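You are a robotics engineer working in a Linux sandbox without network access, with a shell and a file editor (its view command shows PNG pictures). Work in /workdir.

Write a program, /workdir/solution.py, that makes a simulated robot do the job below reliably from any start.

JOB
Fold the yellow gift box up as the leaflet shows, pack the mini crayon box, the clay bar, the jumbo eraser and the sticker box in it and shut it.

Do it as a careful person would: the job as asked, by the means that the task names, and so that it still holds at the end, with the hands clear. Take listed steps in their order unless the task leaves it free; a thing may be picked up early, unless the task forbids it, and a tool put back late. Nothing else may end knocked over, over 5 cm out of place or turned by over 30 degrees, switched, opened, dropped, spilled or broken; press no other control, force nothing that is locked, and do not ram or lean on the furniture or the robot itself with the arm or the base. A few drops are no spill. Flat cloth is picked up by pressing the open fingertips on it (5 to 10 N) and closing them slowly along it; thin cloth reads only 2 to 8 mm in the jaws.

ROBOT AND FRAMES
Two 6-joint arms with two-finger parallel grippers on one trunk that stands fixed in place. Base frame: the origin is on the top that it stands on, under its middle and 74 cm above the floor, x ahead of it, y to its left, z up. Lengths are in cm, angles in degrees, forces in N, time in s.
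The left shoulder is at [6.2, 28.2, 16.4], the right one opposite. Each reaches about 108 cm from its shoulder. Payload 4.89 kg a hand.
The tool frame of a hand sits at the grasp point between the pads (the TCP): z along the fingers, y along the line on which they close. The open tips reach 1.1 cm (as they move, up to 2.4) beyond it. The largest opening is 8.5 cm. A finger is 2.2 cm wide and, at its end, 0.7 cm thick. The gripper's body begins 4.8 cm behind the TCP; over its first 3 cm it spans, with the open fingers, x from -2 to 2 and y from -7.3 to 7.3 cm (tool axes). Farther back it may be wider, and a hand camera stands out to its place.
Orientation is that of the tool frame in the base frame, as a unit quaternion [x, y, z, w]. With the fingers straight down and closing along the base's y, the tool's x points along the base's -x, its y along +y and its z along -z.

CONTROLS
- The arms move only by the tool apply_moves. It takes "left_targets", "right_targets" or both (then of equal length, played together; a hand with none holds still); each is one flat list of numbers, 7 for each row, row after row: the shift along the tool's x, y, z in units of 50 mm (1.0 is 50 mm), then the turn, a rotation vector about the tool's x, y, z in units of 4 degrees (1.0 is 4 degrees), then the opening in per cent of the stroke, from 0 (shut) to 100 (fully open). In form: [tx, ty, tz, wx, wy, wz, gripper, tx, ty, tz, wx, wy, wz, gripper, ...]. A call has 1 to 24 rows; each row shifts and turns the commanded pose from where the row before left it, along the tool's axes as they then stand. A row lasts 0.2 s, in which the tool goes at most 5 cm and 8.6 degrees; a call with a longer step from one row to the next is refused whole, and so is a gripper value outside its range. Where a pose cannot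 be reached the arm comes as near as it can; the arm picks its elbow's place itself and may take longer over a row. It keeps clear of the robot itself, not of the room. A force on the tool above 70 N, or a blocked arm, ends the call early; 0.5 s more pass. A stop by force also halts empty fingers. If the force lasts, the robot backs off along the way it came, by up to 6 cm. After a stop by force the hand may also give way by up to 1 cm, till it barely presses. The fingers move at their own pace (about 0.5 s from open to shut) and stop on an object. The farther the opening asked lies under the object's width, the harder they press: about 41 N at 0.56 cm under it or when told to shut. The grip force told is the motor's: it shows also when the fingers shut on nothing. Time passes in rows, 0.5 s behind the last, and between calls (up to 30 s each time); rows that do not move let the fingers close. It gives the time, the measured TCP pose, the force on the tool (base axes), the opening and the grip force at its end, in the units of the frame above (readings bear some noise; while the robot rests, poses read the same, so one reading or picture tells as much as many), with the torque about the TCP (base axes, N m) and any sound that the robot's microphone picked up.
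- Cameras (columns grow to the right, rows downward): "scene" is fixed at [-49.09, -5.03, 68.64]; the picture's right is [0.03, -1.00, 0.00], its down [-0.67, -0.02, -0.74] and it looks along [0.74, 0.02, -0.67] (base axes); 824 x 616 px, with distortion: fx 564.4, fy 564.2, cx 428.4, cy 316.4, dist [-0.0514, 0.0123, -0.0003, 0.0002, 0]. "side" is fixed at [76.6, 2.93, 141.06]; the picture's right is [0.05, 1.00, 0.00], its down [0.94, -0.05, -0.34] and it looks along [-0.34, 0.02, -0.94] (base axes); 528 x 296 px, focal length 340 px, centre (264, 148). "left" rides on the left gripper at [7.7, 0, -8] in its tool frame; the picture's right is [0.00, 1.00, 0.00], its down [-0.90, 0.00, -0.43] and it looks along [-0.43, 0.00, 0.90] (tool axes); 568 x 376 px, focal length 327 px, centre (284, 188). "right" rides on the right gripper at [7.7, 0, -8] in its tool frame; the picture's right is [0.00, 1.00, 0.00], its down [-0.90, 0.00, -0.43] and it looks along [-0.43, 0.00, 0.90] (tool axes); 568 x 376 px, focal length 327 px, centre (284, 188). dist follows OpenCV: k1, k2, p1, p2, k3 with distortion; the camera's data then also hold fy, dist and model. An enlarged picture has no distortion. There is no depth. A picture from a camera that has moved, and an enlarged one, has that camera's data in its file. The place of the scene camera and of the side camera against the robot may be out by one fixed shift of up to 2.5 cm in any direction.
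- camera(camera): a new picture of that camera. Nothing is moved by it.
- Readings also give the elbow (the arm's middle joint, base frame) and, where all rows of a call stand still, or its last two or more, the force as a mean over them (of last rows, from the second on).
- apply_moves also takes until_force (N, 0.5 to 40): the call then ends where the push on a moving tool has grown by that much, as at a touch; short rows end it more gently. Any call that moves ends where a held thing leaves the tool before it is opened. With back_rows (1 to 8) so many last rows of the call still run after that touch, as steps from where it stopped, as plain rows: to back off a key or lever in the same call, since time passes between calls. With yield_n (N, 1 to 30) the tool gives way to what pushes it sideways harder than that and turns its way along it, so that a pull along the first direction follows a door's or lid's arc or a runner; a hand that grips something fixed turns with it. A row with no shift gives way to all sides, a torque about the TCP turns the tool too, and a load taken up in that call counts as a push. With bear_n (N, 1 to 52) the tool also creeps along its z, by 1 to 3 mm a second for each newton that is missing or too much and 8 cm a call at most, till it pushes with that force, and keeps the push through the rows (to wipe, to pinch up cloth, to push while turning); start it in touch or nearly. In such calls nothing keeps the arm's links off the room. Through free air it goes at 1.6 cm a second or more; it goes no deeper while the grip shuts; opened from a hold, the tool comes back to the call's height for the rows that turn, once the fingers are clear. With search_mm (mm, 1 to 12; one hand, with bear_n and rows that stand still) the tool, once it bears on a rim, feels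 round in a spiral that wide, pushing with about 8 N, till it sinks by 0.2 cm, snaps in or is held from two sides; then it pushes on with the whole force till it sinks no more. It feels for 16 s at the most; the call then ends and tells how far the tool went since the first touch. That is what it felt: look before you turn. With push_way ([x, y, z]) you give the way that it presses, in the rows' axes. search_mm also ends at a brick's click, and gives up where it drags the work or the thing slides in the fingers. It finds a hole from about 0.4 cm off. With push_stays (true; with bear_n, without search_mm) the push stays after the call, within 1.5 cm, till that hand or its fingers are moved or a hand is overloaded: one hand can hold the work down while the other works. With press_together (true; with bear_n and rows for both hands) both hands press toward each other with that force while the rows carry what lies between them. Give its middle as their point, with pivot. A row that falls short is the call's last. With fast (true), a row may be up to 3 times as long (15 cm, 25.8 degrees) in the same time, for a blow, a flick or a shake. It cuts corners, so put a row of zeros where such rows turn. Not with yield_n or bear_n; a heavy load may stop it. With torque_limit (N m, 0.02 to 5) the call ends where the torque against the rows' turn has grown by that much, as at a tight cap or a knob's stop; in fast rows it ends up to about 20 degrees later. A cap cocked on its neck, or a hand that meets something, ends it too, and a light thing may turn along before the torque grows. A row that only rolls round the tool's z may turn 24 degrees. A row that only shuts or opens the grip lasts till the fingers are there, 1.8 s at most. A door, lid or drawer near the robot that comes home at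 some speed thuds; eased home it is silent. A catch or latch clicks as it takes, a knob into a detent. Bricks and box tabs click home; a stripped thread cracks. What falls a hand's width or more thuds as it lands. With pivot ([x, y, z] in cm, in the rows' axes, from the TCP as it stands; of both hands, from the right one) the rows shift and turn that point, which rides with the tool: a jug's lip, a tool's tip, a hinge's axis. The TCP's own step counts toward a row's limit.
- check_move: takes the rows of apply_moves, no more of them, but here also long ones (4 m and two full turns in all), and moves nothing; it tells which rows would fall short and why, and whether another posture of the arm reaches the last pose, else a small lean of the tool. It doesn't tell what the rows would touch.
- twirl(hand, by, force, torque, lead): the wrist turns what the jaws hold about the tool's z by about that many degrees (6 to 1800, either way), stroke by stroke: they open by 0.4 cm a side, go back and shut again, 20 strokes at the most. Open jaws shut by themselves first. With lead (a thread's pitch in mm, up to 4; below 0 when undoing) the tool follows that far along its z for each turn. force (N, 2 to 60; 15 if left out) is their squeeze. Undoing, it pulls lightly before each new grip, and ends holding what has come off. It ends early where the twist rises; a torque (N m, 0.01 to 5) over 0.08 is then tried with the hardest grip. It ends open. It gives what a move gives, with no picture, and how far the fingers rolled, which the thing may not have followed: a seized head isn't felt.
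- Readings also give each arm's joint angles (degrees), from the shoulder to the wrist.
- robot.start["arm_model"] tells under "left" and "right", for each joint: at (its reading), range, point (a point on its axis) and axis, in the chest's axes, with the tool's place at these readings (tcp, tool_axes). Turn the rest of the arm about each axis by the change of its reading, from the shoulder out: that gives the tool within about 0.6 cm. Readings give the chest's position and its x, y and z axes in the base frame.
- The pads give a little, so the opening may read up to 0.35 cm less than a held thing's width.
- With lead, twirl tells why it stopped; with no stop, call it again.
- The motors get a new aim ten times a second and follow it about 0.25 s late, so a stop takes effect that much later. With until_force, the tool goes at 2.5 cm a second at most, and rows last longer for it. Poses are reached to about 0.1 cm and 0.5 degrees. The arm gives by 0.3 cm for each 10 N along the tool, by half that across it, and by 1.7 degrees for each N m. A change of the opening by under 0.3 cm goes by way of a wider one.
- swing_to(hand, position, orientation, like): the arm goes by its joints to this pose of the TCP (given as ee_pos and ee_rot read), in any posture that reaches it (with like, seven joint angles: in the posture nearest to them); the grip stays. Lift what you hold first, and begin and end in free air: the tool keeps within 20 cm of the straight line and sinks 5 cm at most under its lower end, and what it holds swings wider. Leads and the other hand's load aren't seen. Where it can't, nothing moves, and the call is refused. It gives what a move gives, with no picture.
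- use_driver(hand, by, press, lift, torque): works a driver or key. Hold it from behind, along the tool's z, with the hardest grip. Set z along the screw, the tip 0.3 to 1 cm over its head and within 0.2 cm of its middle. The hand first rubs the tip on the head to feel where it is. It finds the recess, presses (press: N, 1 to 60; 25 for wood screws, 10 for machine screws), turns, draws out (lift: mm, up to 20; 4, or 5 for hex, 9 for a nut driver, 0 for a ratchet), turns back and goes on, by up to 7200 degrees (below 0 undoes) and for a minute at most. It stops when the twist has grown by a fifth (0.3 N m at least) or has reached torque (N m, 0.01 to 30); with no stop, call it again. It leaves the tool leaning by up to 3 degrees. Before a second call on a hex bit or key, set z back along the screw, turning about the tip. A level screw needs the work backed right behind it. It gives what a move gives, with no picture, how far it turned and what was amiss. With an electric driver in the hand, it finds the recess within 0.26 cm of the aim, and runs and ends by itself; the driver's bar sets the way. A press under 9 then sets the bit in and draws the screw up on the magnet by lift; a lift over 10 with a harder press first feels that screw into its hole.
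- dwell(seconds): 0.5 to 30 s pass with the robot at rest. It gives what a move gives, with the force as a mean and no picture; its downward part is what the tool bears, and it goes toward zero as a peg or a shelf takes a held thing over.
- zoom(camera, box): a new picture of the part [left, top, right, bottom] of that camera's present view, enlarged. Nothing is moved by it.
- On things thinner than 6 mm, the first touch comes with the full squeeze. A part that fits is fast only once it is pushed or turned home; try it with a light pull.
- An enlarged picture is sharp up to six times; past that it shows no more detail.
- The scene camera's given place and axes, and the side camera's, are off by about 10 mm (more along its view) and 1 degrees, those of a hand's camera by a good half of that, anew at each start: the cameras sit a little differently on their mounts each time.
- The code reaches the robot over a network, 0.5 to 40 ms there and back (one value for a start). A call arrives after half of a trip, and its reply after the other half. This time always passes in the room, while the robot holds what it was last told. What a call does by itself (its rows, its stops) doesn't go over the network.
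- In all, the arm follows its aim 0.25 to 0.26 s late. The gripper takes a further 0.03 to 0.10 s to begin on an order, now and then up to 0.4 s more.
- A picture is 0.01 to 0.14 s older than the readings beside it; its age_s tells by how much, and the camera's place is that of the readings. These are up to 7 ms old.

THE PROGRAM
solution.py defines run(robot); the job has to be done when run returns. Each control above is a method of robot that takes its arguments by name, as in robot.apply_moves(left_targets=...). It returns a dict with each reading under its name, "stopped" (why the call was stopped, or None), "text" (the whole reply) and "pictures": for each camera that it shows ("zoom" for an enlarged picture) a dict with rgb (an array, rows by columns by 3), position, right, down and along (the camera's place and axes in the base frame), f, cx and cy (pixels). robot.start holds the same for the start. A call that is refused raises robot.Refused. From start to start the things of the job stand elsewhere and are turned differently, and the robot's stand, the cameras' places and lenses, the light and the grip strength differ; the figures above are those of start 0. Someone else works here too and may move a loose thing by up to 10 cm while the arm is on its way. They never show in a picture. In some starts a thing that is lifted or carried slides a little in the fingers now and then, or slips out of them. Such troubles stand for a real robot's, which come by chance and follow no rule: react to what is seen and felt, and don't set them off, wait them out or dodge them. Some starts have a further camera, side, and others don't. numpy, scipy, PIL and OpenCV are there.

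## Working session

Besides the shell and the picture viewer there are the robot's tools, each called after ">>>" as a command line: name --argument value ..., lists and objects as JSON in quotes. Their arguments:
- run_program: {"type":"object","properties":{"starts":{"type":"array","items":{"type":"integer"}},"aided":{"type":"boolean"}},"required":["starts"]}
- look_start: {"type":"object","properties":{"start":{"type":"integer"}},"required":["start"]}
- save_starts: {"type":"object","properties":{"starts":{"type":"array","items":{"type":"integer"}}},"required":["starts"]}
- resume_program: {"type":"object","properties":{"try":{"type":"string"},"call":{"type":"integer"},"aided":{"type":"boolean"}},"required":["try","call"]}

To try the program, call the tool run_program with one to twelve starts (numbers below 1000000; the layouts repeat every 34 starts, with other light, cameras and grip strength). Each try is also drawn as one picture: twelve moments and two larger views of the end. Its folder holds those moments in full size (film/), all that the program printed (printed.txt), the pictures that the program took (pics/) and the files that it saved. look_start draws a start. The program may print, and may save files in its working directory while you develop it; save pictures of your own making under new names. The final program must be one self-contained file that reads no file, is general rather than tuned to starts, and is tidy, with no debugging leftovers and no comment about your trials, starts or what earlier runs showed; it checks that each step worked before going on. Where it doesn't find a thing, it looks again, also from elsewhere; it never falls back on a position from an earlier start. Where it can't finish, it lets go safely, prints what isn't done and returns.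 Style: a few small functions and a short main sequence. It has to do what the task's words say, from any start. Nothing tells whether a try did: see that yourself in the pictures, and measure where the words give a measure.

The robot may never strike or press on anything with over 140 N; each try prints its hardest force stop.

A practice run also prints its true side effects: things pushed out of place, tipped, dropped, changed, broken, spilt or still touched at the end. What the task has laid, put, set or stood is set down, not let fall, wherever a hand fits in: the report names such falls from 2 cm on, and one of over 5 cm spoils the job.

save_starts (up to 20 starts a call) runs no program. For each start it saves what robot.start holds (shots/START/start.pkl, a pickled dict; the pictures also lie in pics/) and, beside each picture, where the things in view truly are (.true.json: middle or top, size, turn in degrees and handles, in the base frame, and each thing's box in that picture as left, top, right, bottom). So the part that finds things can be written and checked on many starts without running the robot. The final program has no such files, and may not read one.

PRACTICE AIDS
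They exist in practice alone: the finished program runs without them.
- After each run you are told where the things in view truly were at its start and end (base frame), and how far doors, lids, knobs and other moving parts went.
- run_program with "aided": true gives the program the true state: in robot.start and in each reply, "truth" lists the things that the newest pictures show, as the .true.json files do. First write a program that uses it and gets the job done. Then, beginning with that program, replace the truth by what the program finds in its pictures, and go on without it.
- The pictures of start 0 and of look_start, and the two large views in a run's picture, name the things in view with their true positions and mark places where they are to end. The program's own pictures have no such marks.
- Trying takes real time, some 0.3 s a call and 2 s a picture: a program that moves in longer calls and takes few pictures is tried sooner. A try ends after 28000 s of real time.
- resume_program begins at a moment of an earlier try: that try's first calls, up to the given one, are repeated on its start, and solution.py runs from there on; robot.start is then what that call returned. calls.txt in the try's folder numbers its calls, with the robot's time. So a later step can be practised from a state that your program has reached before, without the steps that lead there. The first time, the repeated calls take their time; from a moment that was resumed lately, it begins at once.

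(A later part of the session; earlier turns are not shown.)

```bash
cd /workdir && wc -l src/*.py && cat mk.sh res.sh sm.sh lg.sh
```

```text
  198 src/a_base.py
  204 src/b_vision.py
  373 src/c_moves.py
  159 src/d_pack.py
  934 total
#!/bin/bash
# mk.sh        -> final program ; mk.sh dev [tail.py] -> with logging
cd /workdir; cat src/a_base.py src/b_vision.py src/c_moves.py src/d_pack.py > solution.py
[ "$1" = dev ] && cat dev.py $2 >> solution.py
python -c "import ast;ast.parse(open('solution.py').read())"
#!/bin/bash
# res.sh RUN_startS 'step name' ['stop step'] : build a dev program that resumes at that step; prints the call number
cd /workdir; L=$(grep -h "\"step\": \"$2" runs/$1*/states.txt | head -1)
echo "RESUME.update(json.loads('''$L'''))" > tr.py; [ -n "$3" ] && echo "STOP[0]='$3'" >> tr.py
[ -n "$4" ] && cat $4 >> tr.py
./mk.sh dev tr.py; ls -d runs/$1*; echo $L | grep -o '"call.*'
#!/bin/bash
# very short summary of a run number: steps with real time, failures, odd replies
for d in runs/$1_start*; do echo "=== $d"; grep -e FAIL -e '##' -e '!!' $d/log.txt | cut -c1-230; echo "drags $(grep -c drag_blank $d/log.txt) turns $(grep -c turn_blank $d/log.txt) spots $(grep -c ' spot ' $d/log.txt)"; grep -A3 'shut box' $d/log.txt | head -2| cut -c1-200; 
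python - $d <<'P'
import sys,re,numpy as np
step='';best={}
for l in open(sys.argv[1]+'/moves.txt'):
    if l[0]=='*': step=l[2:].strip(); continue
    m=re.search(r'F \[(.*?)\]',l); f=np.linalg.norm([float(x) for x in m.group(1).split()])
    if f>36: print('  force',round(f),step,l[:90].strip())
P
done
#!/bin/bash
# compact logs of a run number
for d in runs/$1_start*; do echo "=== $d"; grep -v -e dwell -e '^ *File' -e '\^\^' -e '~~' -e 'raise_flap\|fold_ear\|^  ->' $d/log.txt | cut -c1-${2:-150} | tail -${3:-12}; done
```

```bash
cd /workdir && cat src/a_base.py src/b_vision.py
```

```text
"""Fold the flat gift box as its leaflet shows, pack the four goods and shut it.

Lengths are in cm and angles in degrees. In the box's own frame u points from the
middle of the base panel to the front wall, v to the left of that and z up.
"""
from collections import namedtuple
from contextlib import suppress
from functools import partial

import cv2
import numpy as np
from scipy.optimize import least_squares
from scipy.spatial.transform import Rotation

UP = np.array([0.0, 0.0, 1.0])
STROKE = 8.5
GIVE = .03  # cm for each newton along the tool


class Trouble(Exception):
    """A step did not work."""


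def need(condition, complaint):
    if not condition:
        raise Trouble(complaint)


# ---------------------------------------------------------------- geometry

def unit(angle):
    return np.array([np.cos(np.radians(angle)), np.sin(np.radians(angle)), 0.0])


def wrap(angle, middle=0.0, period=360.0):
    return (angle - middle + period / 2) % period - period / 2 + middle


def about(axis, angle):
    return Rotation.from_rotvec(np.multiply(axis, angle), degrees=True).as_matrix()


def stance(yaw, towards=0.0, lean=0.0):
    """Fingers down, camera on the side opposite to yaw, wrist leaning towards a direction."""
    return about(unit(towards + 90), lean) @ about(UP, yaw) @ np.diag([-1.0, 1.0, -1.0])


def yaw_and_lean(rotation):
    """The inverse of stance, with the lean as a rotation vector."""
    axis = np.cross(UP, -rotation[:, 2])
    lean = axis / (np.linalg.norm(axis) + 1e-12) * np.degrees(np.arccos(np.clip(-rotation[2, 2], -1, 1)))
    back = -(about(lean, -1) @ rotation)[:, 0]
    return np.degrees(np.arctan2(back[1], back[0])), lean


def tip_length(opening):
    """How far the fingertips reach beyond the TCP."""
    return np.interp(opening / STROKE, [0, .15, .3, .5, .75, 1], [2.39, 2.45, 2.4, 2.22, 1.79, 1.1])


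def lowest_corner(rotation):
    """The point of the shut fingertips that touches a level face first, in tool axes."""
    drop = -rotation[2, :2]
    return np.sign(drop) * (abs(drop) > .02) * [1.1, .42]


class Frame:
    """Where a thing lies on the table."""

    def __init__(self, x, y, angle):
        self.pose = np.array([x, y, angle], float)
        self.origin, self.angle, self.axes = np.array([x, y, 0.0]), angle, about(UP, angle)

    def world(self, points):
        return self.origin + np.asarray(points, float) @ self.axes.T

    def local(self, points):
        return (np.asarray(points, float) - self.origin) @ self.axes

    def moved(self, u, v):
        return Frame(*self.world([u, v, 0])[:2], self.angle)

    def reach(self, point, rotation, opening=0.0, spot=(0, 0)):
        """The waypoint that puts a spot of the fingertips (tool x, y) on a point of this frame."""
        rotation = self.axes @ rotation
        return self.world(point) - rotation @ [*spot, tip_length(opening)], rotation, opening


# ---------------------------------------------------------------- arms

class Arm:
    """One arm. A waypoint is (TCP position, rotation matrix, opening)."""

    def __init__(self, robot, name, middle_yaw, rest):
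        self.robot, self.name, self.middle_yaw, self.rest_pose = robot, name, middle_yaw, rest
        self.reply = robot.start
        self.aim = (*self.pose(), min(STROKE, self.gap()))
        self.headroom, self.heard = 9.0, ''

    def pose(self):
        return (np.array(self.reply[self.name + '_ee_pos']),
                Rotation.from_quat(self.reply[self.name + '_ee_rot']).as_matrix())

    def force(self):
        return np.array(self.reply[self.name + '_ft_force'])

    def gap(self):
        return self.reply[self.name + '_finger_gap']

    def tip(self, spot=(0, 0)):
        position, rotation = self.pose()
        return position + rotation @ [*spot, tip_length(self.aim[2])]

    def rows(self, path, step, turn):
        """Cut a path into rows for apply_moves, each with the waypoint at which it ends."""
        position, rotation, _ = self.aim
        for goal, facing, opening in path:
            swing = Rotation.from_matrix(rotation.T @ facing).as_rotvec(degrees=True)
            count = int(np.ceil(max(np.linalg.norm(goal - position) / step, np.linalg.norm(swing) / turn, 1e-3)))
            shift, swing = (goal - position) / count, swing / count
            for _ in range(count):
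                row = [*(rotation.T @ shift / 5), *(swing / 4), np.clip(opening / STROKE * 100, 0, 100)]
                position, rotation = position + shift, rotation @ about(swing, 1)
                yield row, (position, rotation, opening)

    def follow(self, path, step=4.5, turn=8.0, **options):
        """Go along the waypoints. With until_force, tells whether the hand touched something."""
        rows = list(self.rows(path, step, turn))
        for first in range(0, len(rows), 24):
            batch = rows[first:first + 24]
            targets = [float(number) for row, _ in batch for number in row]
            self.reply = self.robot.apply_moves(**{self.name + '_targets': targets}, **options)
            self.aim = batch[-1][1]
            self.heard += str(self.reply.get('heard', ''))
            short = 'out of reach' in self.reply['text']
            free = first + 24 >= len(rows) and np.linalg.norm(self.force()) < 1.6
            if free or short or self.reply['stopped'] or 'bear_n' in options:
                self.aim = (*self.pose(), self.aim[2])
            need(not short, f'the {self.name} arm cannot reach its pose')
            if self.reply['stopped']:
                need('until_force' in options, f'the {self.name} hand was stopped ({self.reply["stopped"]})')
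                return True
        return False

    def shift(self, by, **options):
        return self.follow([(self.aim[0] + by, *self.aim[1:])], **options)

    def grip(self, opening):
        self.follow([(*self.aim[:2], opening)] * 2)

    def wait(self, seconds):
        self.reply = self.robot.dwell(seconds=seconds)

    def allow_for_load(self):
        """The arm gives under a load, so its aim lies that much lower than the hand."""
        self.aim = (self.pose()[0] - UP * self.force()[2] * GIVE, *self.aim[1:])

    def rise(self, further=0.0):
        lift = self.headroom + further - self.tip()[2]
        if lift > .3:
            self.shift(UP * lift)

    def travel(self, waypoint):
        """A straight move through free air, with the wrist turning the way its joint allows."""
        (yaw0, lean0), (yaw1, lean1) = yaw_and_lean(self.aim[1]), yaw_and_lean(waypoint[1])
        yaw0, yaw1 = wrap(yaw0, self.middle_yaw), wrap(yaw1, self.middle_yaw)
        start, way = self.aim[0], waypoint[0] - self.aim[0]
        count = int(np.ceil(max(np.hypot(yaw1 - yaw0, np.linalg.norm(lean1 - lean0)) / 7.5, np.linalg.norm(way) / 4.4, 1)))
        self.follow([(start + way * t, about(lean0 + (lean1 - lean0) * t, 1) @ stance(yaw0 + (yaw1 - yaw0) * t),
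                      waypoint[2]) for t in np.arange(1, count + 1) / count])

    def approach(self, waypoint):
        """Rise, pass over everything and come straight down on the waypoint."""
        position, rotation, opening = waypoint
        self.rise()
        self.travel((position + UP * max(0, self.headroom + 2.4 - position[2]), rotation, opening))
        self.follow([waypoint], step=3)

    def rest(self):
        self.rise()
        if np.linalg.norm(self.aim[0] - self.rest_pose[0]) > 1:
            self.travel(self.rest_pose)

    def let_go(self):
        if self.gap() > self.aim[2] + .15:
            self.grip(self.gap() + 2)
        self.rise(5)

    def bear(self, newtons, stay=True):
        self.follow([self.aim] * 4, bear_n=newtons, push_stays=stay, push_way=list(self.aim[1].T @ -UP))

    def hold(self, frame, point, rotation, newtons, spot=None, stay=True):
        """Press the shut fingertips on a point and keep them there."""
        spot = lowest_corner(rotation) if spot is None else spot
        self.approach(frame.reach(np.add(point, UP * .8), rotation, 0, spot))
        self.shift(UP * -1.7, step=.25, until_force=2)
        self.bear(newtons, stay)
        need(abs(self.tip(spot)[2] - point[2]) < .6, f'the {self.name} hand did not come to bear on the card')


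# ---------------------------------------------------------------- shapes and colours

def mirrored(half):
    return np.array(half + [(u, -v) for u, v in reversed(half)], float)


def oblong(length, width):
    return mirrored([(length / 2, width / 2), (-length / 2, width / 2)])


class Shape:
    """An anticlockwise outline at one height, and points with normals on those sides of it that show."""

    def __init__(self, name, outline, height, colour, shows=lambda u, v: True):
        self.name, self.outline, self.height, self.colour = name, outline, height, colour
        points, normals = [], []
        for a, b in zip(outline, np.roll(outline, -1, axis=0)):
            length = np.linalg.norm(b - a)
            if shows(*(a + b) / 2):
                for along in np.arange(.6, length - .59, .6):
                    points.append([*(a + (b - a) * along / length), height])
                    normals.append([(b - a)[1] / length, (a - b)[0] / length, 0])
        self.points, self.normals = np.array(points), np.array(normals)


def yellow(rgb):
    """Above zero on the card."""
    return (np.minimum(rgb[..., 0], rgb[..., 1]) - rgb[..., 2]) / (rgb.sum(-1) + 20) - .16


def blue(rgb):
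    """Above zero on the tray."""
    return (rgb[..., 2] - rgb[..., 0]) / (rgb.sum(-1) + 20) - .055


INNER_WALL_EDGE = [(17.4, 8.05), (12.6, 8.3)]
SIDE_EDGE = [(12.9, 8.85), (12.9, 12.2), (11.2, 13.25), (6.9, 13.25), (6.8, 13.45),
             (-6.8, 13.45), (-6.9, 13.25), (-10.4, 13.25), (-12.3, 12.15), (-12.3, 8.85)]
LID_EDGE = [(-12.5, 8.3), (-13.1, 9.6), (-14.6, 10.9), (-16.8, 12.1), (-22.95, 12.1), (-24.4, 8.3),
            (-25.2, 8.3), (-25.2, 7.6), (-29.15, 6.5)]
BLANK = Shape('flat box', mirrored(INNER_WALL_EDGE + SIDE_EDGE + LID_EDGE), .3, yellow)
STRIP = Shape('box', BLANK.outline, .3, yellow, lambda u, v: not -12.6 < u < 14)
LID = Shape('lid', BLANK.outline, .3, yellow, lambda u, v: u < -12.6)
RIM = Shape('open box', oblong(14.6, 17.1), 5.0, yellow, lambda u, v: u > -1)
SHUT = Shape('shut box', oblong(14.6, 17.1), 5.1, yellow)
TRAY = Shape('tray', oblong(20, 17), 1.2, blue)

Good = namedtuple('Good', 'name length width hues place')
GOODS = [Good('mini crayon box', 6.0, 4.5, (105, 165), (-3.0, 2.6)),
         Good('clay bar', 5.5, 3.2, (3, 30), (-3.2, -3.3)),
         Good('jumbo eraser', 4.2, 2.6, (312, 355), (2.9, 3.2)),
         Good('sticker box', 4.5, 4.0, (245, 300), (2.7, -2.8))]
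TABLE_TINT = np.array([.95, 1, .905])
FINGERS_IN_PICTURE = np.array([(228, 212), (340, 212), (355, 285), (425, 285), (530, 376), (38, 376), (143, 285), (213, 285)])


# ---------------------------------------------------------------- seeing

class View:
    """One picture of a hand camera. A mounting error is three shifts, three turns and a change of focal length."""

    def __init__(self, picture, balance):
        self.picture = picture
        self.rgb = np.float32(picture['rgb'] * balance)
        cv2.fillPoly(self.rgb, [FINGERS_IN_PICTURE], (0, 0, 0))

    def camera(self, error):
        axes = np.array([self.picture[name] for name in ('right', 'down', 'along')], float).T
        return (self.picture['position'] + axes @ error[:3], axes @ about(error[3:6], 1),
                self.picture['f'] * (1 + error[6]), np.array([self.picture['cx'], self.picture['cy']]))

    def pixels(self, points, error):
        position, axes, focal, centre = self.camera(error)
        rays = (points - position) @ axes
        return centre + focal * rays[..., :2] / np.maximum(rays[..., 2:], 1e-3)

    def ground(self, pixels, height, error):
        position, axes, focal, centre = self.camera(error)
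        rays = np.c_[(pixels - centre) / focal, np.ones(len(pixels))] @ axes.T
        return position + rays * (height - position[2]) / rays[:, 2:]

    def colours(self, points, error):
        """The colours at a two-dimensional array of points; black where they are not in view."""
        pixels = (self.pixels(points, error) - .5).astype(np.float32)
        return cv2.remap(self.rgb, pixels[..., 0], pixels[..., 1], cv2.INTER_LINEAR)


def grid(centre, radius, height, pitch):
    steps = np.arange(-radius, radius + pitch / 2, pitch)
    x, y = np.meshgrid(centre[0] + steps, centre[1] + steps)
    return np.dstack([x, y, np.full_like(x, height)])


class Eye:
    """The right hand's camera. It learns its mounting error from the flat things of known size that it sees."""

    SPREAD = np.array([.5, .5, .5, .5, .5, .5, .005])

    def __init__(self, arm):
        self.arm, self.error, self.balance, self.sightings, self.view = arm, np.zeros(7), np.ones(3), [], None

    def look(self, x, y, height, yaw, tilt):
        """A picture from a camera position. At a tilt of 25 it looks straight down; less shows more behind the fingers."""
        rotation = stance(yaw, yaw, tilt)
        self.arm.rise()
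        self.arm.travel((np.array([x, y, height]) - rotation @ [7.7, 0, -8], rotation, 0))
        self.arm.wait(.5)
        self.view = View(self.arm.robot.camera(camera=self.arm.name)['pictures'][self.arm.name], self.balance)
        return self.view

    def balance_on_table(self):
        """Take out the colour cast by the table, which fills most of the space between the arms."""
        rgb = self.view.colours(grid((22, -10), 18, 0, 1), self.error)
        rgb = rgb[rgb[..., 1] > 30]
        self.balance = self.balance * TABLE_TINT / np.median(rgb / rgb[:, 1:2], axis=0)

    def search(self, view, shape, centre, angles):
        """The rough frame in which most of a shape's sides have its colour within and none without, or None."""
        pitch, half = .5, int(np.linalg.norm(shape.outline, axis=1).max() + 3) * 2
        points = grid(centre, 25 + half * pitch, shape.height, pitch)
        rgb = view.colours(points, self.error)
        votes = np.float32(np.where(shape.colour(rgb) > 0, 1, -1) * (rgb.max(-1) > 30))
        best = (.25, None)
        for angle in angles:
            pattern = np.zeros((2 * half + 1,) * 2, np.float32)
            for off in (-2, -1.5, -1, -.5, .5, 1, 1.5, 2):
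                column, row, _ = np.int32(np.round(Frame(0, 0, angle).world(shape.points + off * shape.normals) / pitch)).T
                np.add.at(pattern, (row + half, column + half), -np.sign(off) / len(row) / 8)
            _, score, _, (column, row) = cv2.minMaxLoc(cv2.matchTemplate(votes, pattern, cv2.TM_CCORR))
            if score > best[0]:
                best = (score, Frame(*points[row + half, column + half, :2], angle))
        return best[1]

    def edges(self, view, shape, frame, span):
        """Where the shape's sides really are in the picture: the indices of its points, and their pixels."""
        offsets = np.arange(-span - .5, span + .51, .05)
        lines = frame.world(shape.points[:, None] + offsets[:, None] * shape.normals[:, None])
        rgb = view.colours(lines, self.error)
        level, light = shape.colour(rgb), rgb.sum(-1)
        found, places = [], []
        for i in range(len(lines)):
            steps = [k for k in range(10, len(offsets) - 11) if level[i, k] > 0 >= level[i, k + 1]
                     and level[i, k - 10:k].min() > 0 > level[i, k + 2:k + 11].max()
                     and light[i, k + 10] > .6 * light[i, k - 10]]
            if steps:
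                k = min(steps, key=lambda k: abs(offsets[k]))
                found.append(i)
                places.append(lines[i, k] + (lines[i, k + 1] - lines[i, k]) * level[i, k] / (level[i, k] - level[i, k + 1]))
        return found, view.pixels(np.reshape(places, (-1, 3)), self.error)

    @staticmethod
    def misfit(sighting, pose, error):
        shape, traces = sighting
        return np.concatenate([((Frame(*pose).local(view.ground(pixels, shape.height, error)) - shape.points[found])
                                * shape.normals[found]).sum(1) for view, found, pixels in traces]) / .15

    def fit(self, views, shape, frame, learn=False):
        """The exact frame of a shape from a rough one, or None if it is not there."""
        for span in (1.6, .8, .4):
            sighting = (shape, [(view, *self.edges(view, shape, frame, span)) for view in views])
            if sum(len(found) for _, found, _ in sighting[1]) < .35 * len(shape.points):
                return None
            known = (self.sightings if learn else []) + [(sighting, frame.pose)]
            before, spread = (np.zeros(7), self.SPREAD) if learn else (self.error, self.SPREAD * 1e-3)

            def residuals(x):
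                misfits = [self.misfit(seen, pose, before + x[:7] * spread)
                           for (seen, _), pose in zip(known, x[7:].reshape(-1, 3))]
                return np.concatenate([x[:7], *(.5 * m / (1 + m * m) ** .25 for m in misfits)])

            x = least_squares(residuals, np.r_[(self.error - before) / spread, np.ravel([pose for _, pose in known])]).x
            self.error, frame = before + x[:7] * spread, Frame(*x[-3:])
        if learn:
            self.sightings = self.sightings[-3:] + [(sighting, frame.pose)]
        return frame

    def find(self, shape, angles, *places, tilt=20, learn=False):
        """The frame of a shape as seen from these camera places, or else from others near them."""
        for detour in ([0, 0, 0, 0], [3, -4, 7, 0], [7, 2, 4, -20]):
            views = [self.look(*np.add(place, detour), tilt) for place in places]
            frame = self.search(views[0], shape, places[0][:2], angles)
            frame = frame and self.fit(views, shape, frame, learn)
            if frame:
                return frame
        raise Trouble(f'the {shape.name} is not to be seen')

    def sees_card(self, frame, *points):
        """Whether the last picture shows card at any of these points."""
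        return (yellow(self.view.colours(frame.world([points]), self.error)) > 0).any()

    def spot(self, good):
        """The frame of one of the goods, if the last picture shows all of its top."""
        points = grid(self.view.picture['position'], 22, 1.4, .1)
        hue, saturation, light = cv2.split(cv2.cvtColor(self.view.colours(points, self.error), cv2.COLOR_RGB2HSV))
        mask = np.uint8((good.hues[0] < hue) & (hue < good.hues[1]) & (saturation > .2) & (light > 25))
        mask = cv2.morphologyEx(mask, cv2.MORPH_OPEN, np.ones((3, 3)))
        for contour in cv2.findContours(mask, cv2.RETR_EXTERNAL, cv2.CHAIN_APPROX_SIMPLE)[0]:
            (x, y), size, angle = cv2.minAreaRect(np.float32(points[contour[:, 0, 1], contour[:, 0, 0], :2]))
            excess = np.sort(size) - [good.width, good.length]
            if -.5 < excess.min() and excess.max() < .9:
                return Frame(x, y, angle + 90 * (size[0] < size[1]))
        return None
```

```bash
cd /workdir && cat src/c_moves.py
```

```text
# ---------------------------------------------------------------- making room

PARKING = (34, -25)
FOLDING_PLACE = Frame(30, 6, 25)
PACKING_PLACE = Frame(42, -1.5, -25)
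FINISHING_PLACE = np.array([7, 19, 0])
LEFT_OUT_OF_THE_WAY = (np.array([58, 32, 34]), stance(0), 0)
PIVOT = np.array([-13, 0, 0])
KEEP_AWAY = [(0, 0, 14), (-3.4, 9.4, 14), (6.5, 28.2, 11.5), (6, 42, 16)]  # the camera post and the left arm: x, y, radius


class Rig:
    """Both arms, the eye, and where the box and the tray were last seen."""

    def __init__(self, robot):
        self.left = Arm(robot, 'left', -40, (np.array([42, 30, 20]), stance(-60), 0))
        self.right = Arm(robot, 'right', 50, (np.array([40, -18, 20]), stance(60), 0))
        self.eye = Eye(self.right)
        self.box = self.tray = self.tray_home = self.last_look = None

    def keep_above(self, height):
        self.left.headroom = self.right.headroom = height

    def find_tray(self, near, height=36, learn=False):
        self.tray = self.eye.find(TRAY, range(0, 180, 4), (*near[:2], height, 75), learn=learn)

    def find_box(self, shape, over, height, yaw=90, tilt=20):
        """Clear the view and find the box anew from above a point of its middle line."""
        self.last_look = (shape, over, height, yaw, tilt)
        self.right.rise()
        self.left.rest()
        place = (*self.box.world([over, 0, 0])[:2], height, self.box.angle + yaw)
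        self.box = self.eye.find(shape, self.box.angle + np.arange(-56, 57, 4), place, tilt=tilt)

    def find_open_box(self):
        self.find_box(RIM, 1, 32, 180, 14)

    def sees_card(self, *points):
        return self.eye.sees_card(self.box, *points)


def survey(rig):
    rig.left.travel(LEFT_OUT_OF_THE_WAY)
    rig.eye.look(39, -8, 48, 75, 20)
    rig.eye.balance_on_table()
    rig.find_tray((39, -8), 48, learn=True)
    rig.find_tray(rig.tray.origin, learn=True)
    rig.tray_home = rig.tray


def slide_tray(rig, goal):
    """Pinch the tray's rim and slide it to a frame."""
    rig.find_tray(rig.tray.origin)
    arm, tray = rig.right, rig.tray
    side = round((wrap(tray.angle, 45, 90) - tray.angle) / 90) * 90
    rim, rotation = unit(side) * [9.8, 8.3, 0] + UP * .65, stance(wrap(tray.angle + side + 90, 50, 180) - tray.angle)
    arm.approach(tray.reach(rim + UP * 1.2, rotation, 2.4))
    need(not arm.follow([tray.reach(rim, rotation, 2.4)], step=.5, until_force=12), 'a finger lands on the tray')
    arm.grip(0)
    need(.12 < arm.gap() < .6, 'the rim of the tray is not in the jaws')
    rig.tray = Frame(*goal.pose[:2], wrap(goal.angle, tray.angle, 180))
    arm.follow([rig.tray.reach(rim + UP * .03, rotation)], step=2)
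    arm.grip(2.4)
    rig.find_tray(goal.origin)
    need(np.linalg.norm(goal.origin - rig.tray.origin) < 2 and abs(wrap(goal.angle - rig.tray.angle, 0, 180)) < 10,
         'the tray is not where it was put')


def park_tray(rig):
    slide_tray(rig, Frame(*PARKING, rig.tray_home.angle))


def drag_blank(arm, box, way, turn):
    """Drag the flat box with the fingertips, from a point that leaves them room to slip and helps it turn."""
    distance = np.linalg.norm(way)
    heading = way @ box.axes / distance

    def merit(choice):
        point, length = choice
        x, y, _ = box.world(point)
        crowding = max(radius - np.hypot(max(x - x0, 0), y - y0) for x0, y0, radius in KEEP_AWAY)
        room = min(cv2.pointPolygonTest(np.float32(BLANK.outline), tuple(end[:2]), True)
                   for end in (point, point + heading * length * .55))
        lever = point - [-4, 0, 0]
        return (length - 10 * max(crowding, 0) - 10 * max(1.8 - room, 0) - .1 * np.linalg.norm(lever)
                - .3 * abs(np.cross(lever, heading)[2] - turn / 3))
    point, length = max(((np.array([u, v, .3]), min(length, distance))
                         for u in range(-24, 16) for v in range(-11, 12) for length in (4, 8, 12)), key=merit)
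    arm.hold(box, point, stance(60 - box.angle, -30 - box.angle, 25), 12)
    arm.shift(way / distance * length * 1.25, step=1, bear_n=12, push_way=list(arm.aim[1].T @ -UP))


def turn_blank(arm, box, by):
    """Push the side edge of the inner wall round; the flat box turns about the back wall."""
    side = np.sign(by)

    def at(angle, v, z):
        point = PIVOT + about(UP, angle) @ ([15.3, -side * v, z] - PIVOT)
        return box.reach(point, stance(angle), 0, (0, .42 * side))
    arm.approach(at(0, 9.5, .9))
    over_table = arm.follow([at(0, 9.5, -.4)], step=.2, until_force=3)
    arm.follow([at(angle, 8.1, -.07 if over_table else -.4) for angle in np.linspace(0, by, int(abs(by) / 2) + 2)])
    arm.follow([at(by, 9, .3)])


def find_blank(rig, near, learn=False):
    """Look from as close to the left arm as the camera may go, tilted towards a point."""
    tilt = np.clip(18 + (near - [20, 12, 0]) @ unit(130), 10, 36)
    return rig.eye.find(BLANK, range(-150, 210, 4), (20, 12, 48, -50), tilt=tilt, learn=learn)


def place_blank(rig):
    """Bring the flat box to where both hands get at all its flaps."""
    rig.keep_above(3)
    box = find_blank(rig, np.array([8, 18, 0]), learn=True)
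    for _ in range(10):
        turn = FOLDING_PLACE.angle - box.angle
        way = FOLDING_PLACE.world(PIVOT) - box.world(PIVOT) + [0, max(.16 * turn, -.03 * turn), 0]
        past_shoulder = box.world([15.3, 9.5, 0])[0] - 22.5
        way[0] = max(way[0], 2.5 - past_shoulder)
        if abs(turn) <= 4 and np.linalg.norm(way) <= 1.5:
            rig.keep_above(9)
            places = [(*box.world([-4, v, 0])[:2], 40, box.angle + yaw) for v, yaw in ((2, -90), (-2, 90))]
            rig.box = rig.eye.find(BLANK, [box.angle], *places, learn=True)
            return
        rig.right.rest()
        if abs(turn) > 4 and np.linalg.norm(way) < 4 and past_shoulder > 0:
            turn_blank(rig.right, box, np.clip(turn * 1.1, -40, 40))
        else:
            drag_blank(rig.right, box, way, turn)
        rig.right.rest()
        box = find_blank(rig, box.world([-6, 0, 0]))
    raise Trouble('the flat box does not come to the folding place')


# ---------------------------------------------------------------- folding

def flap_point(hinge, inward, radius, angle, behind):
    """The point at a radius from the hinge on a flap folded by an angle, somewhat behind the middle of the card."""
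    cos, sin, _ = unit(angle)
    return [*hinge, .15] - unit(inward) * (radius * cos + behind * sin) + UP * (radius * sin - behind * cos)


def raise_flap(arm, box, hinge, inward, length, angle, seconds=7):
    """Prise a flat flap up by its edge, get behind it and press it over. It springs back to 0.6 of that angle."""
    push, error = box.axes @ unit(inward), 0.0

    def at(radius, fold, lift=0.0):
        point = flap_point(hinge, inward, radius, fold, .17) + unit(inward) * error + UP * lift
        return box.reach(point, stance(inward), 0, (-1.1, 0))

    def come_beside_edge():
        arm.follow([at(length + 1.2, 0, .3), at(length + .8, 0, .15)], step=.3)
        arm.follow([at(length + .4, 0)], step=.2)
        arm.allow_for_load()

    def meets_edge(depth):
        arm.follow([at(length - depth, 0)], step=.15)
        return -arm.force() @ push > 5

    def prise(bite):
        arm.follow([at(length - bite, fold) for fold in (0, *np.linspace(3, 72, 13))], step=.6)
        held = np.linalg.norm(arm.force()) > 3
        arm.follow([at(length + .5, 72), at(length + 1.2, 50), at(length + 1.2, 22)])
        return held
    arm.approach(at(length + 1.2, 0, 1))
    come_beside_edge()
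    if meets_edge(.3) or meets_edge(.6):
        error = np.clip((arm.pose()[0] - at(length, 0)[0]) @ push, -.3, .3)
    if not prise(.5):
        come_beside_edge()
        prise(.7)
    arm.follow([at(length, fold, -1.1) for fold in range(26, 78, 10)]
               + [at(length - 1.1, fold) for fold in np.linspace(84, angle, 8)])
    arm.wait(seconds)
    arm.follow([at(length - 1.1, fold) for fold in np.linspace(angle, angle * .4, 5)])
    arm.rise()


def fold_side(rig, side):
    holder, folder = (rig.left, rig.right)[::-side]
    rig.right.rest()
    holder.hold(rig.box, [0, -2 * side, .3], stance(180, 90, 25) if side < 0 else stance(0, -90, 20), 25)
    raise_flap(folder, rig.box, (-.5, side * 8.65), -90 * side, 4.75, 151)
    rig.find_box(STRIP, -4, 40)
    need(not rig.sees_card([9.5, side * 11.9, .3]), 'the side wall does not stand')


def fold_ear(arm, box, end, side, sweep):
    """Sweep an ear past square. The fingers push low and lean away, so that its side wall stays upright."""
    yaw = 180 if end > 0 else 0

    def at(angle, off=0.0, lift=0.0):
        along, outward = unit(angle) * [end, -side, 0], unit(90 - angle) * [end, side, 0]
        thickness = abs(outward) @ [1.1, .42, 0]
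        point = [end * 6.8, side * 8.8, .85 + lift] + along * 3.8 + outward * (.15 + thickness + off)
        return box.reach(point, stance(yaw, np.degrees(np.arctan2(outward[1], outward[0])), 13))
    arm.approach(at(-10, 1.3, .7))
    arm.follow([at(-10, .8)], step=.5)
    arm.follow([at(angle) for angle in np.linspace(0, sweep, 16)])
    arm.wait(6)
    arm.follow([at(angle) for angle in np.linspace(sweep, sweep * .45, 6)])


def hold_base(rig):
    rig.right.hold(rig.box, [-4.5, 0, .3], stance(90, 180, 30), 25)


def fold_front_ears(rig):
    """They are left short of square, so that they will spring against the front wall and stay clear of the inner wall."""
    hold_base(rig)
    for side in (1, -1):
        fold_ear(rig.left, rig.box, 1, side, 138)
    rig.find_box(LID, -8, 38)
    need(not rig.sees_card([12.4, 10.1, .3], [12.4, -10.1, .3]), 'a front ear is not folded in')


def raise_front_wall(rig):
    """Pinch the inner wall and carry it on an arc, so that the crease at the base breaks."""
    arm, box = rig.left, rig.box
    if rig.sees_card([10, -7.2, 8.5], [9, -7.3, 7.5]):
        return
    hold_base(rig)
    raise_flap(arm, box, (12, 0), 180, 5.3, 100, seconds=3)

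    def at(wall, inner, along=2.7, opening=0.0):
        u, z, _ = [7.15, .15, 0] + unit(wall) * 4.8 + unit(inner) * along
        return box.reach([u, 0, z], stance(-90, 0, 90 - inner), opening)
    arm.travel(at(0, 62, 8, 3.6))
    arm.follow([at(0, 62, opening=3.6)], step=1.5)
    arm.follow([at(0, 62)] * 2)
    need(.1 < arm.gap() < .7, 'the inner wall is not in the jaws')
    arm.follow([at(wall, 62 + wall * .48) for wall in np.linspace(7.5, 90, 12)], step=.6, turn=4)
    arm.wait(5)
    need(arm.gap() > .1, 'the inner wall has left the jaws')
    arm.follow([at(wall, 105) for wall in (80, 70, 60)])
    arm.grip(3.6)
    arm.follow([at(60, 105, 7, 3.6)])
    rig.find_box(LID, -8, 38)


def jaw(box, u, z, lean, opening, finger=-1):
    """Jaws that close along u, left of the middle, with the pad of the rear (-1) or front (1) finger at a point."""
    return box.reach([u, 3.5, z], stance(-90, 0, lean), opening, (0, finger * opening / 2))


# The rear finger's u and z, and the lean. The front finger brings the front wall upright meanwhile.
ROLL = [(11.8, 7.6, 40), (10.6, 7.55, 40), (7.8, 8.1, 40), (5.7, 7.9, 40), (4.4, 6.9, 41), (4, 5.5, 35),
        (3.9, 3.8, 27), (4.4, 2.2, 10), (4.5, 1.4, 3)]


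def roll_inner_wall(arm, box):
    """Roll the inner wall over the ears and pinch it against the front wall."""
    arm.travel(jaw(box, 12.5, 11.5, 40, 4.3))
    jammed = arm.follow([jaw(box, *waypoint, 4.3) for waypoint in ROLL], step=.5, turn=3, until_force=40)
    need(not jammed, 'the inner wall jams on an ear')

    def outside(lean, width, z):
        return jaw(box, 7.3 - 3.5 * np.sin(np.radians(lean)), z, lean, width, 1)
    arm.follow([outside(0, 3.2, 1.2), outside(-12, 3.6, 1.25)], step=.5, turn=4)
    arm.follow([(*outside(-12, 2.8, 1.25)[:2], 0)] * 3)
    for lean in (-8, -4, 0):
        arm.follow([(*outside(lean, arm.gap(), 1.35)[:2], 0)] * 2, turn=4)
    need(.7 < arm.gap() < 1.2, 'the inner wall does not lie against the front wall')


def lock_inner_wall(rig):
    """Bear on the wall top while the jaws squeeze and ease the inner wall, till its tabs click into the base."""
    hold_base(rig)
    roll_inner_wall(rig.left, rig.box)
    rig.right.hold(rig.box, [6.7, -6, 5.3], stance(90, -90, 30), 15)
    for squeezes in range(8):
        rig.left.grip(1.25)
        if 'click' in rig.left.heard + rig.right.heard:
            break
        rig.right.bear(15 + squeezes % 3 * 6)
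        rig.left.grip(0)
    else:
        raise Trouble('the tabs of the inner wall do not click in')
    rig.right.bear(30)
    rig.left.grip(2.6)
    rig.find_box(LID, -8, 38)
    need(not rig.sees_card([10.6, 0, .3]), 'the front wall does not stand')


def fold_back_ears(rig):
    rig.right.rest()
    rig.left.hold(rig.box, [6.85, 0, 5.05], stance(180, 0, 20), 25)
    for side in (-1, 1):
        fold_ear(rig.right, rig.box, -1, side, 150)
    rig.find_box(LID, -1, 38)
    need(not rig.sees_card([-11.6, 9.7, .3], [-11.6, -9.7, .3]), 'a back ear is not folded in')


def side_grip(box, tipped, lean, opening=0.0):
    """The jaws on the right side wall, with the box tipped about its back crease."""
    return box.reach([-7.15, -8.65, .15] + about([0, -1, 0], tipped) @ [7.6, 0, 2], stance(180, 0, lean - tipped), opening)


def take_side_wall(arm, box, tipped, lean):
    position, rotation, opening = side_grip(box, tipped, lean, 3.4)
    arm.rise()
    arm.travel((position - rotation[:, 2] * 9, rotation, opening))
    arm.follow([(position, rotation, opening)], step=2)
    arm.follow([side_grip(box, tipped, lean)] * 2)
    need(.1 < arm.gap() < .6, 'the side wall is not in the jaws')


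def leave_side_wall(arm):
    arm.grip(3.4)
    arm.shift(arm.aim[1][:, 2] * -9)


def hold_lid(rig):
    rig.left.hold(rig.box, [-20, 3, .3], stance(-150, 90, 25), 25)


def fold_back_wall(rig):
    """Slide the box to the packing place and tip it up against its lid, which creases the back wall."""
    arm, ahead = rig.right, rig.box.moved(6, 0)
    take_side_wall(arm, rig.box, 0, 30)
    rig.box = box = PACKING_PLACE
    arm.follow([side_grip(Frame(*pose), 0, 30) for pose in np.linspace(ahead.pose, box.pose, 12)], step=2)
    hold_lid(rig)
    arm.follow([side_grip(box, tipped, 30) for tipped in np.linspace(5, 90, 18)])
    arm.wait(6)
    arm.follow([side_grip(box, tipped, 30) for tipped in np.linspace(85, 50, 8)])
    leave_side_wall(arm)
    rig.keep_above(17)
    rig.find_box(LID, -16, 40)
    need(rig.sees_card([-.5, -8, 12]), 'the back wall is not creased')


def look_at_lid(rig):
    rig.last_look = None
    rig.right.rise()
    rig.left.rest()
    rig.eye.look(*rig.box.world([-22, 0, 0])[:2], 40, rig.box.angle, 12)


def fold_right_lid_flap(rig):
    rig.right.rest()
    hold_lid(rig)
    raise_flap(rig.right, rig.box, (-20, -8.2), 90, 3.9, 160)
    look_at_lid(rig)
    need(not rig.sees_card([-20, -10.6, .3]), 'the flap does not stand')


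def fold_left_lid_flap(rig):
    rig.right.hold(rig.box, [-17, -2, .3], stance(90, 0, 20), 30)
    raise_flap(rig.left, rig.box, (-20, 8.2), -90, 3.9, 160)
    look_at_lid(rig)
    need(not rig.sees_card([-20, 10.6, .3]), 'the flap does not stand')


def fold_tuck(rig):
    """The tuck stays short of square, for its spring holds the lid shut."""
    rig.right.hold(rig.box, [-17, -2, .3], stance(90, 0, 20), 30)
    raise_flap(rig.left, rig.box, (-25.2, 2), 0, 3.9, 108)
    look_at_lid(rig)
    need(not rig.sees_card([-28.5, 0, .3]), 'the tuck does not stand')


def tip_back(rig):
    """Set the box down on its base, unless it has sunk back by itself and its lid stands up."""
    look_at_lid(rig)
    if not rig.sees_card([-18, 10.8, .3]):
        take_side_wall(rig.right, rig.box, 39, 39)
        rig.right.follow([side_grip(rig.box, tipped, 30 + tipped * 9 / 39) for tipped in np.linspace(39, 0, 8)])
        leave_side_wall(rig.right)
    rig.find_open_box()
```

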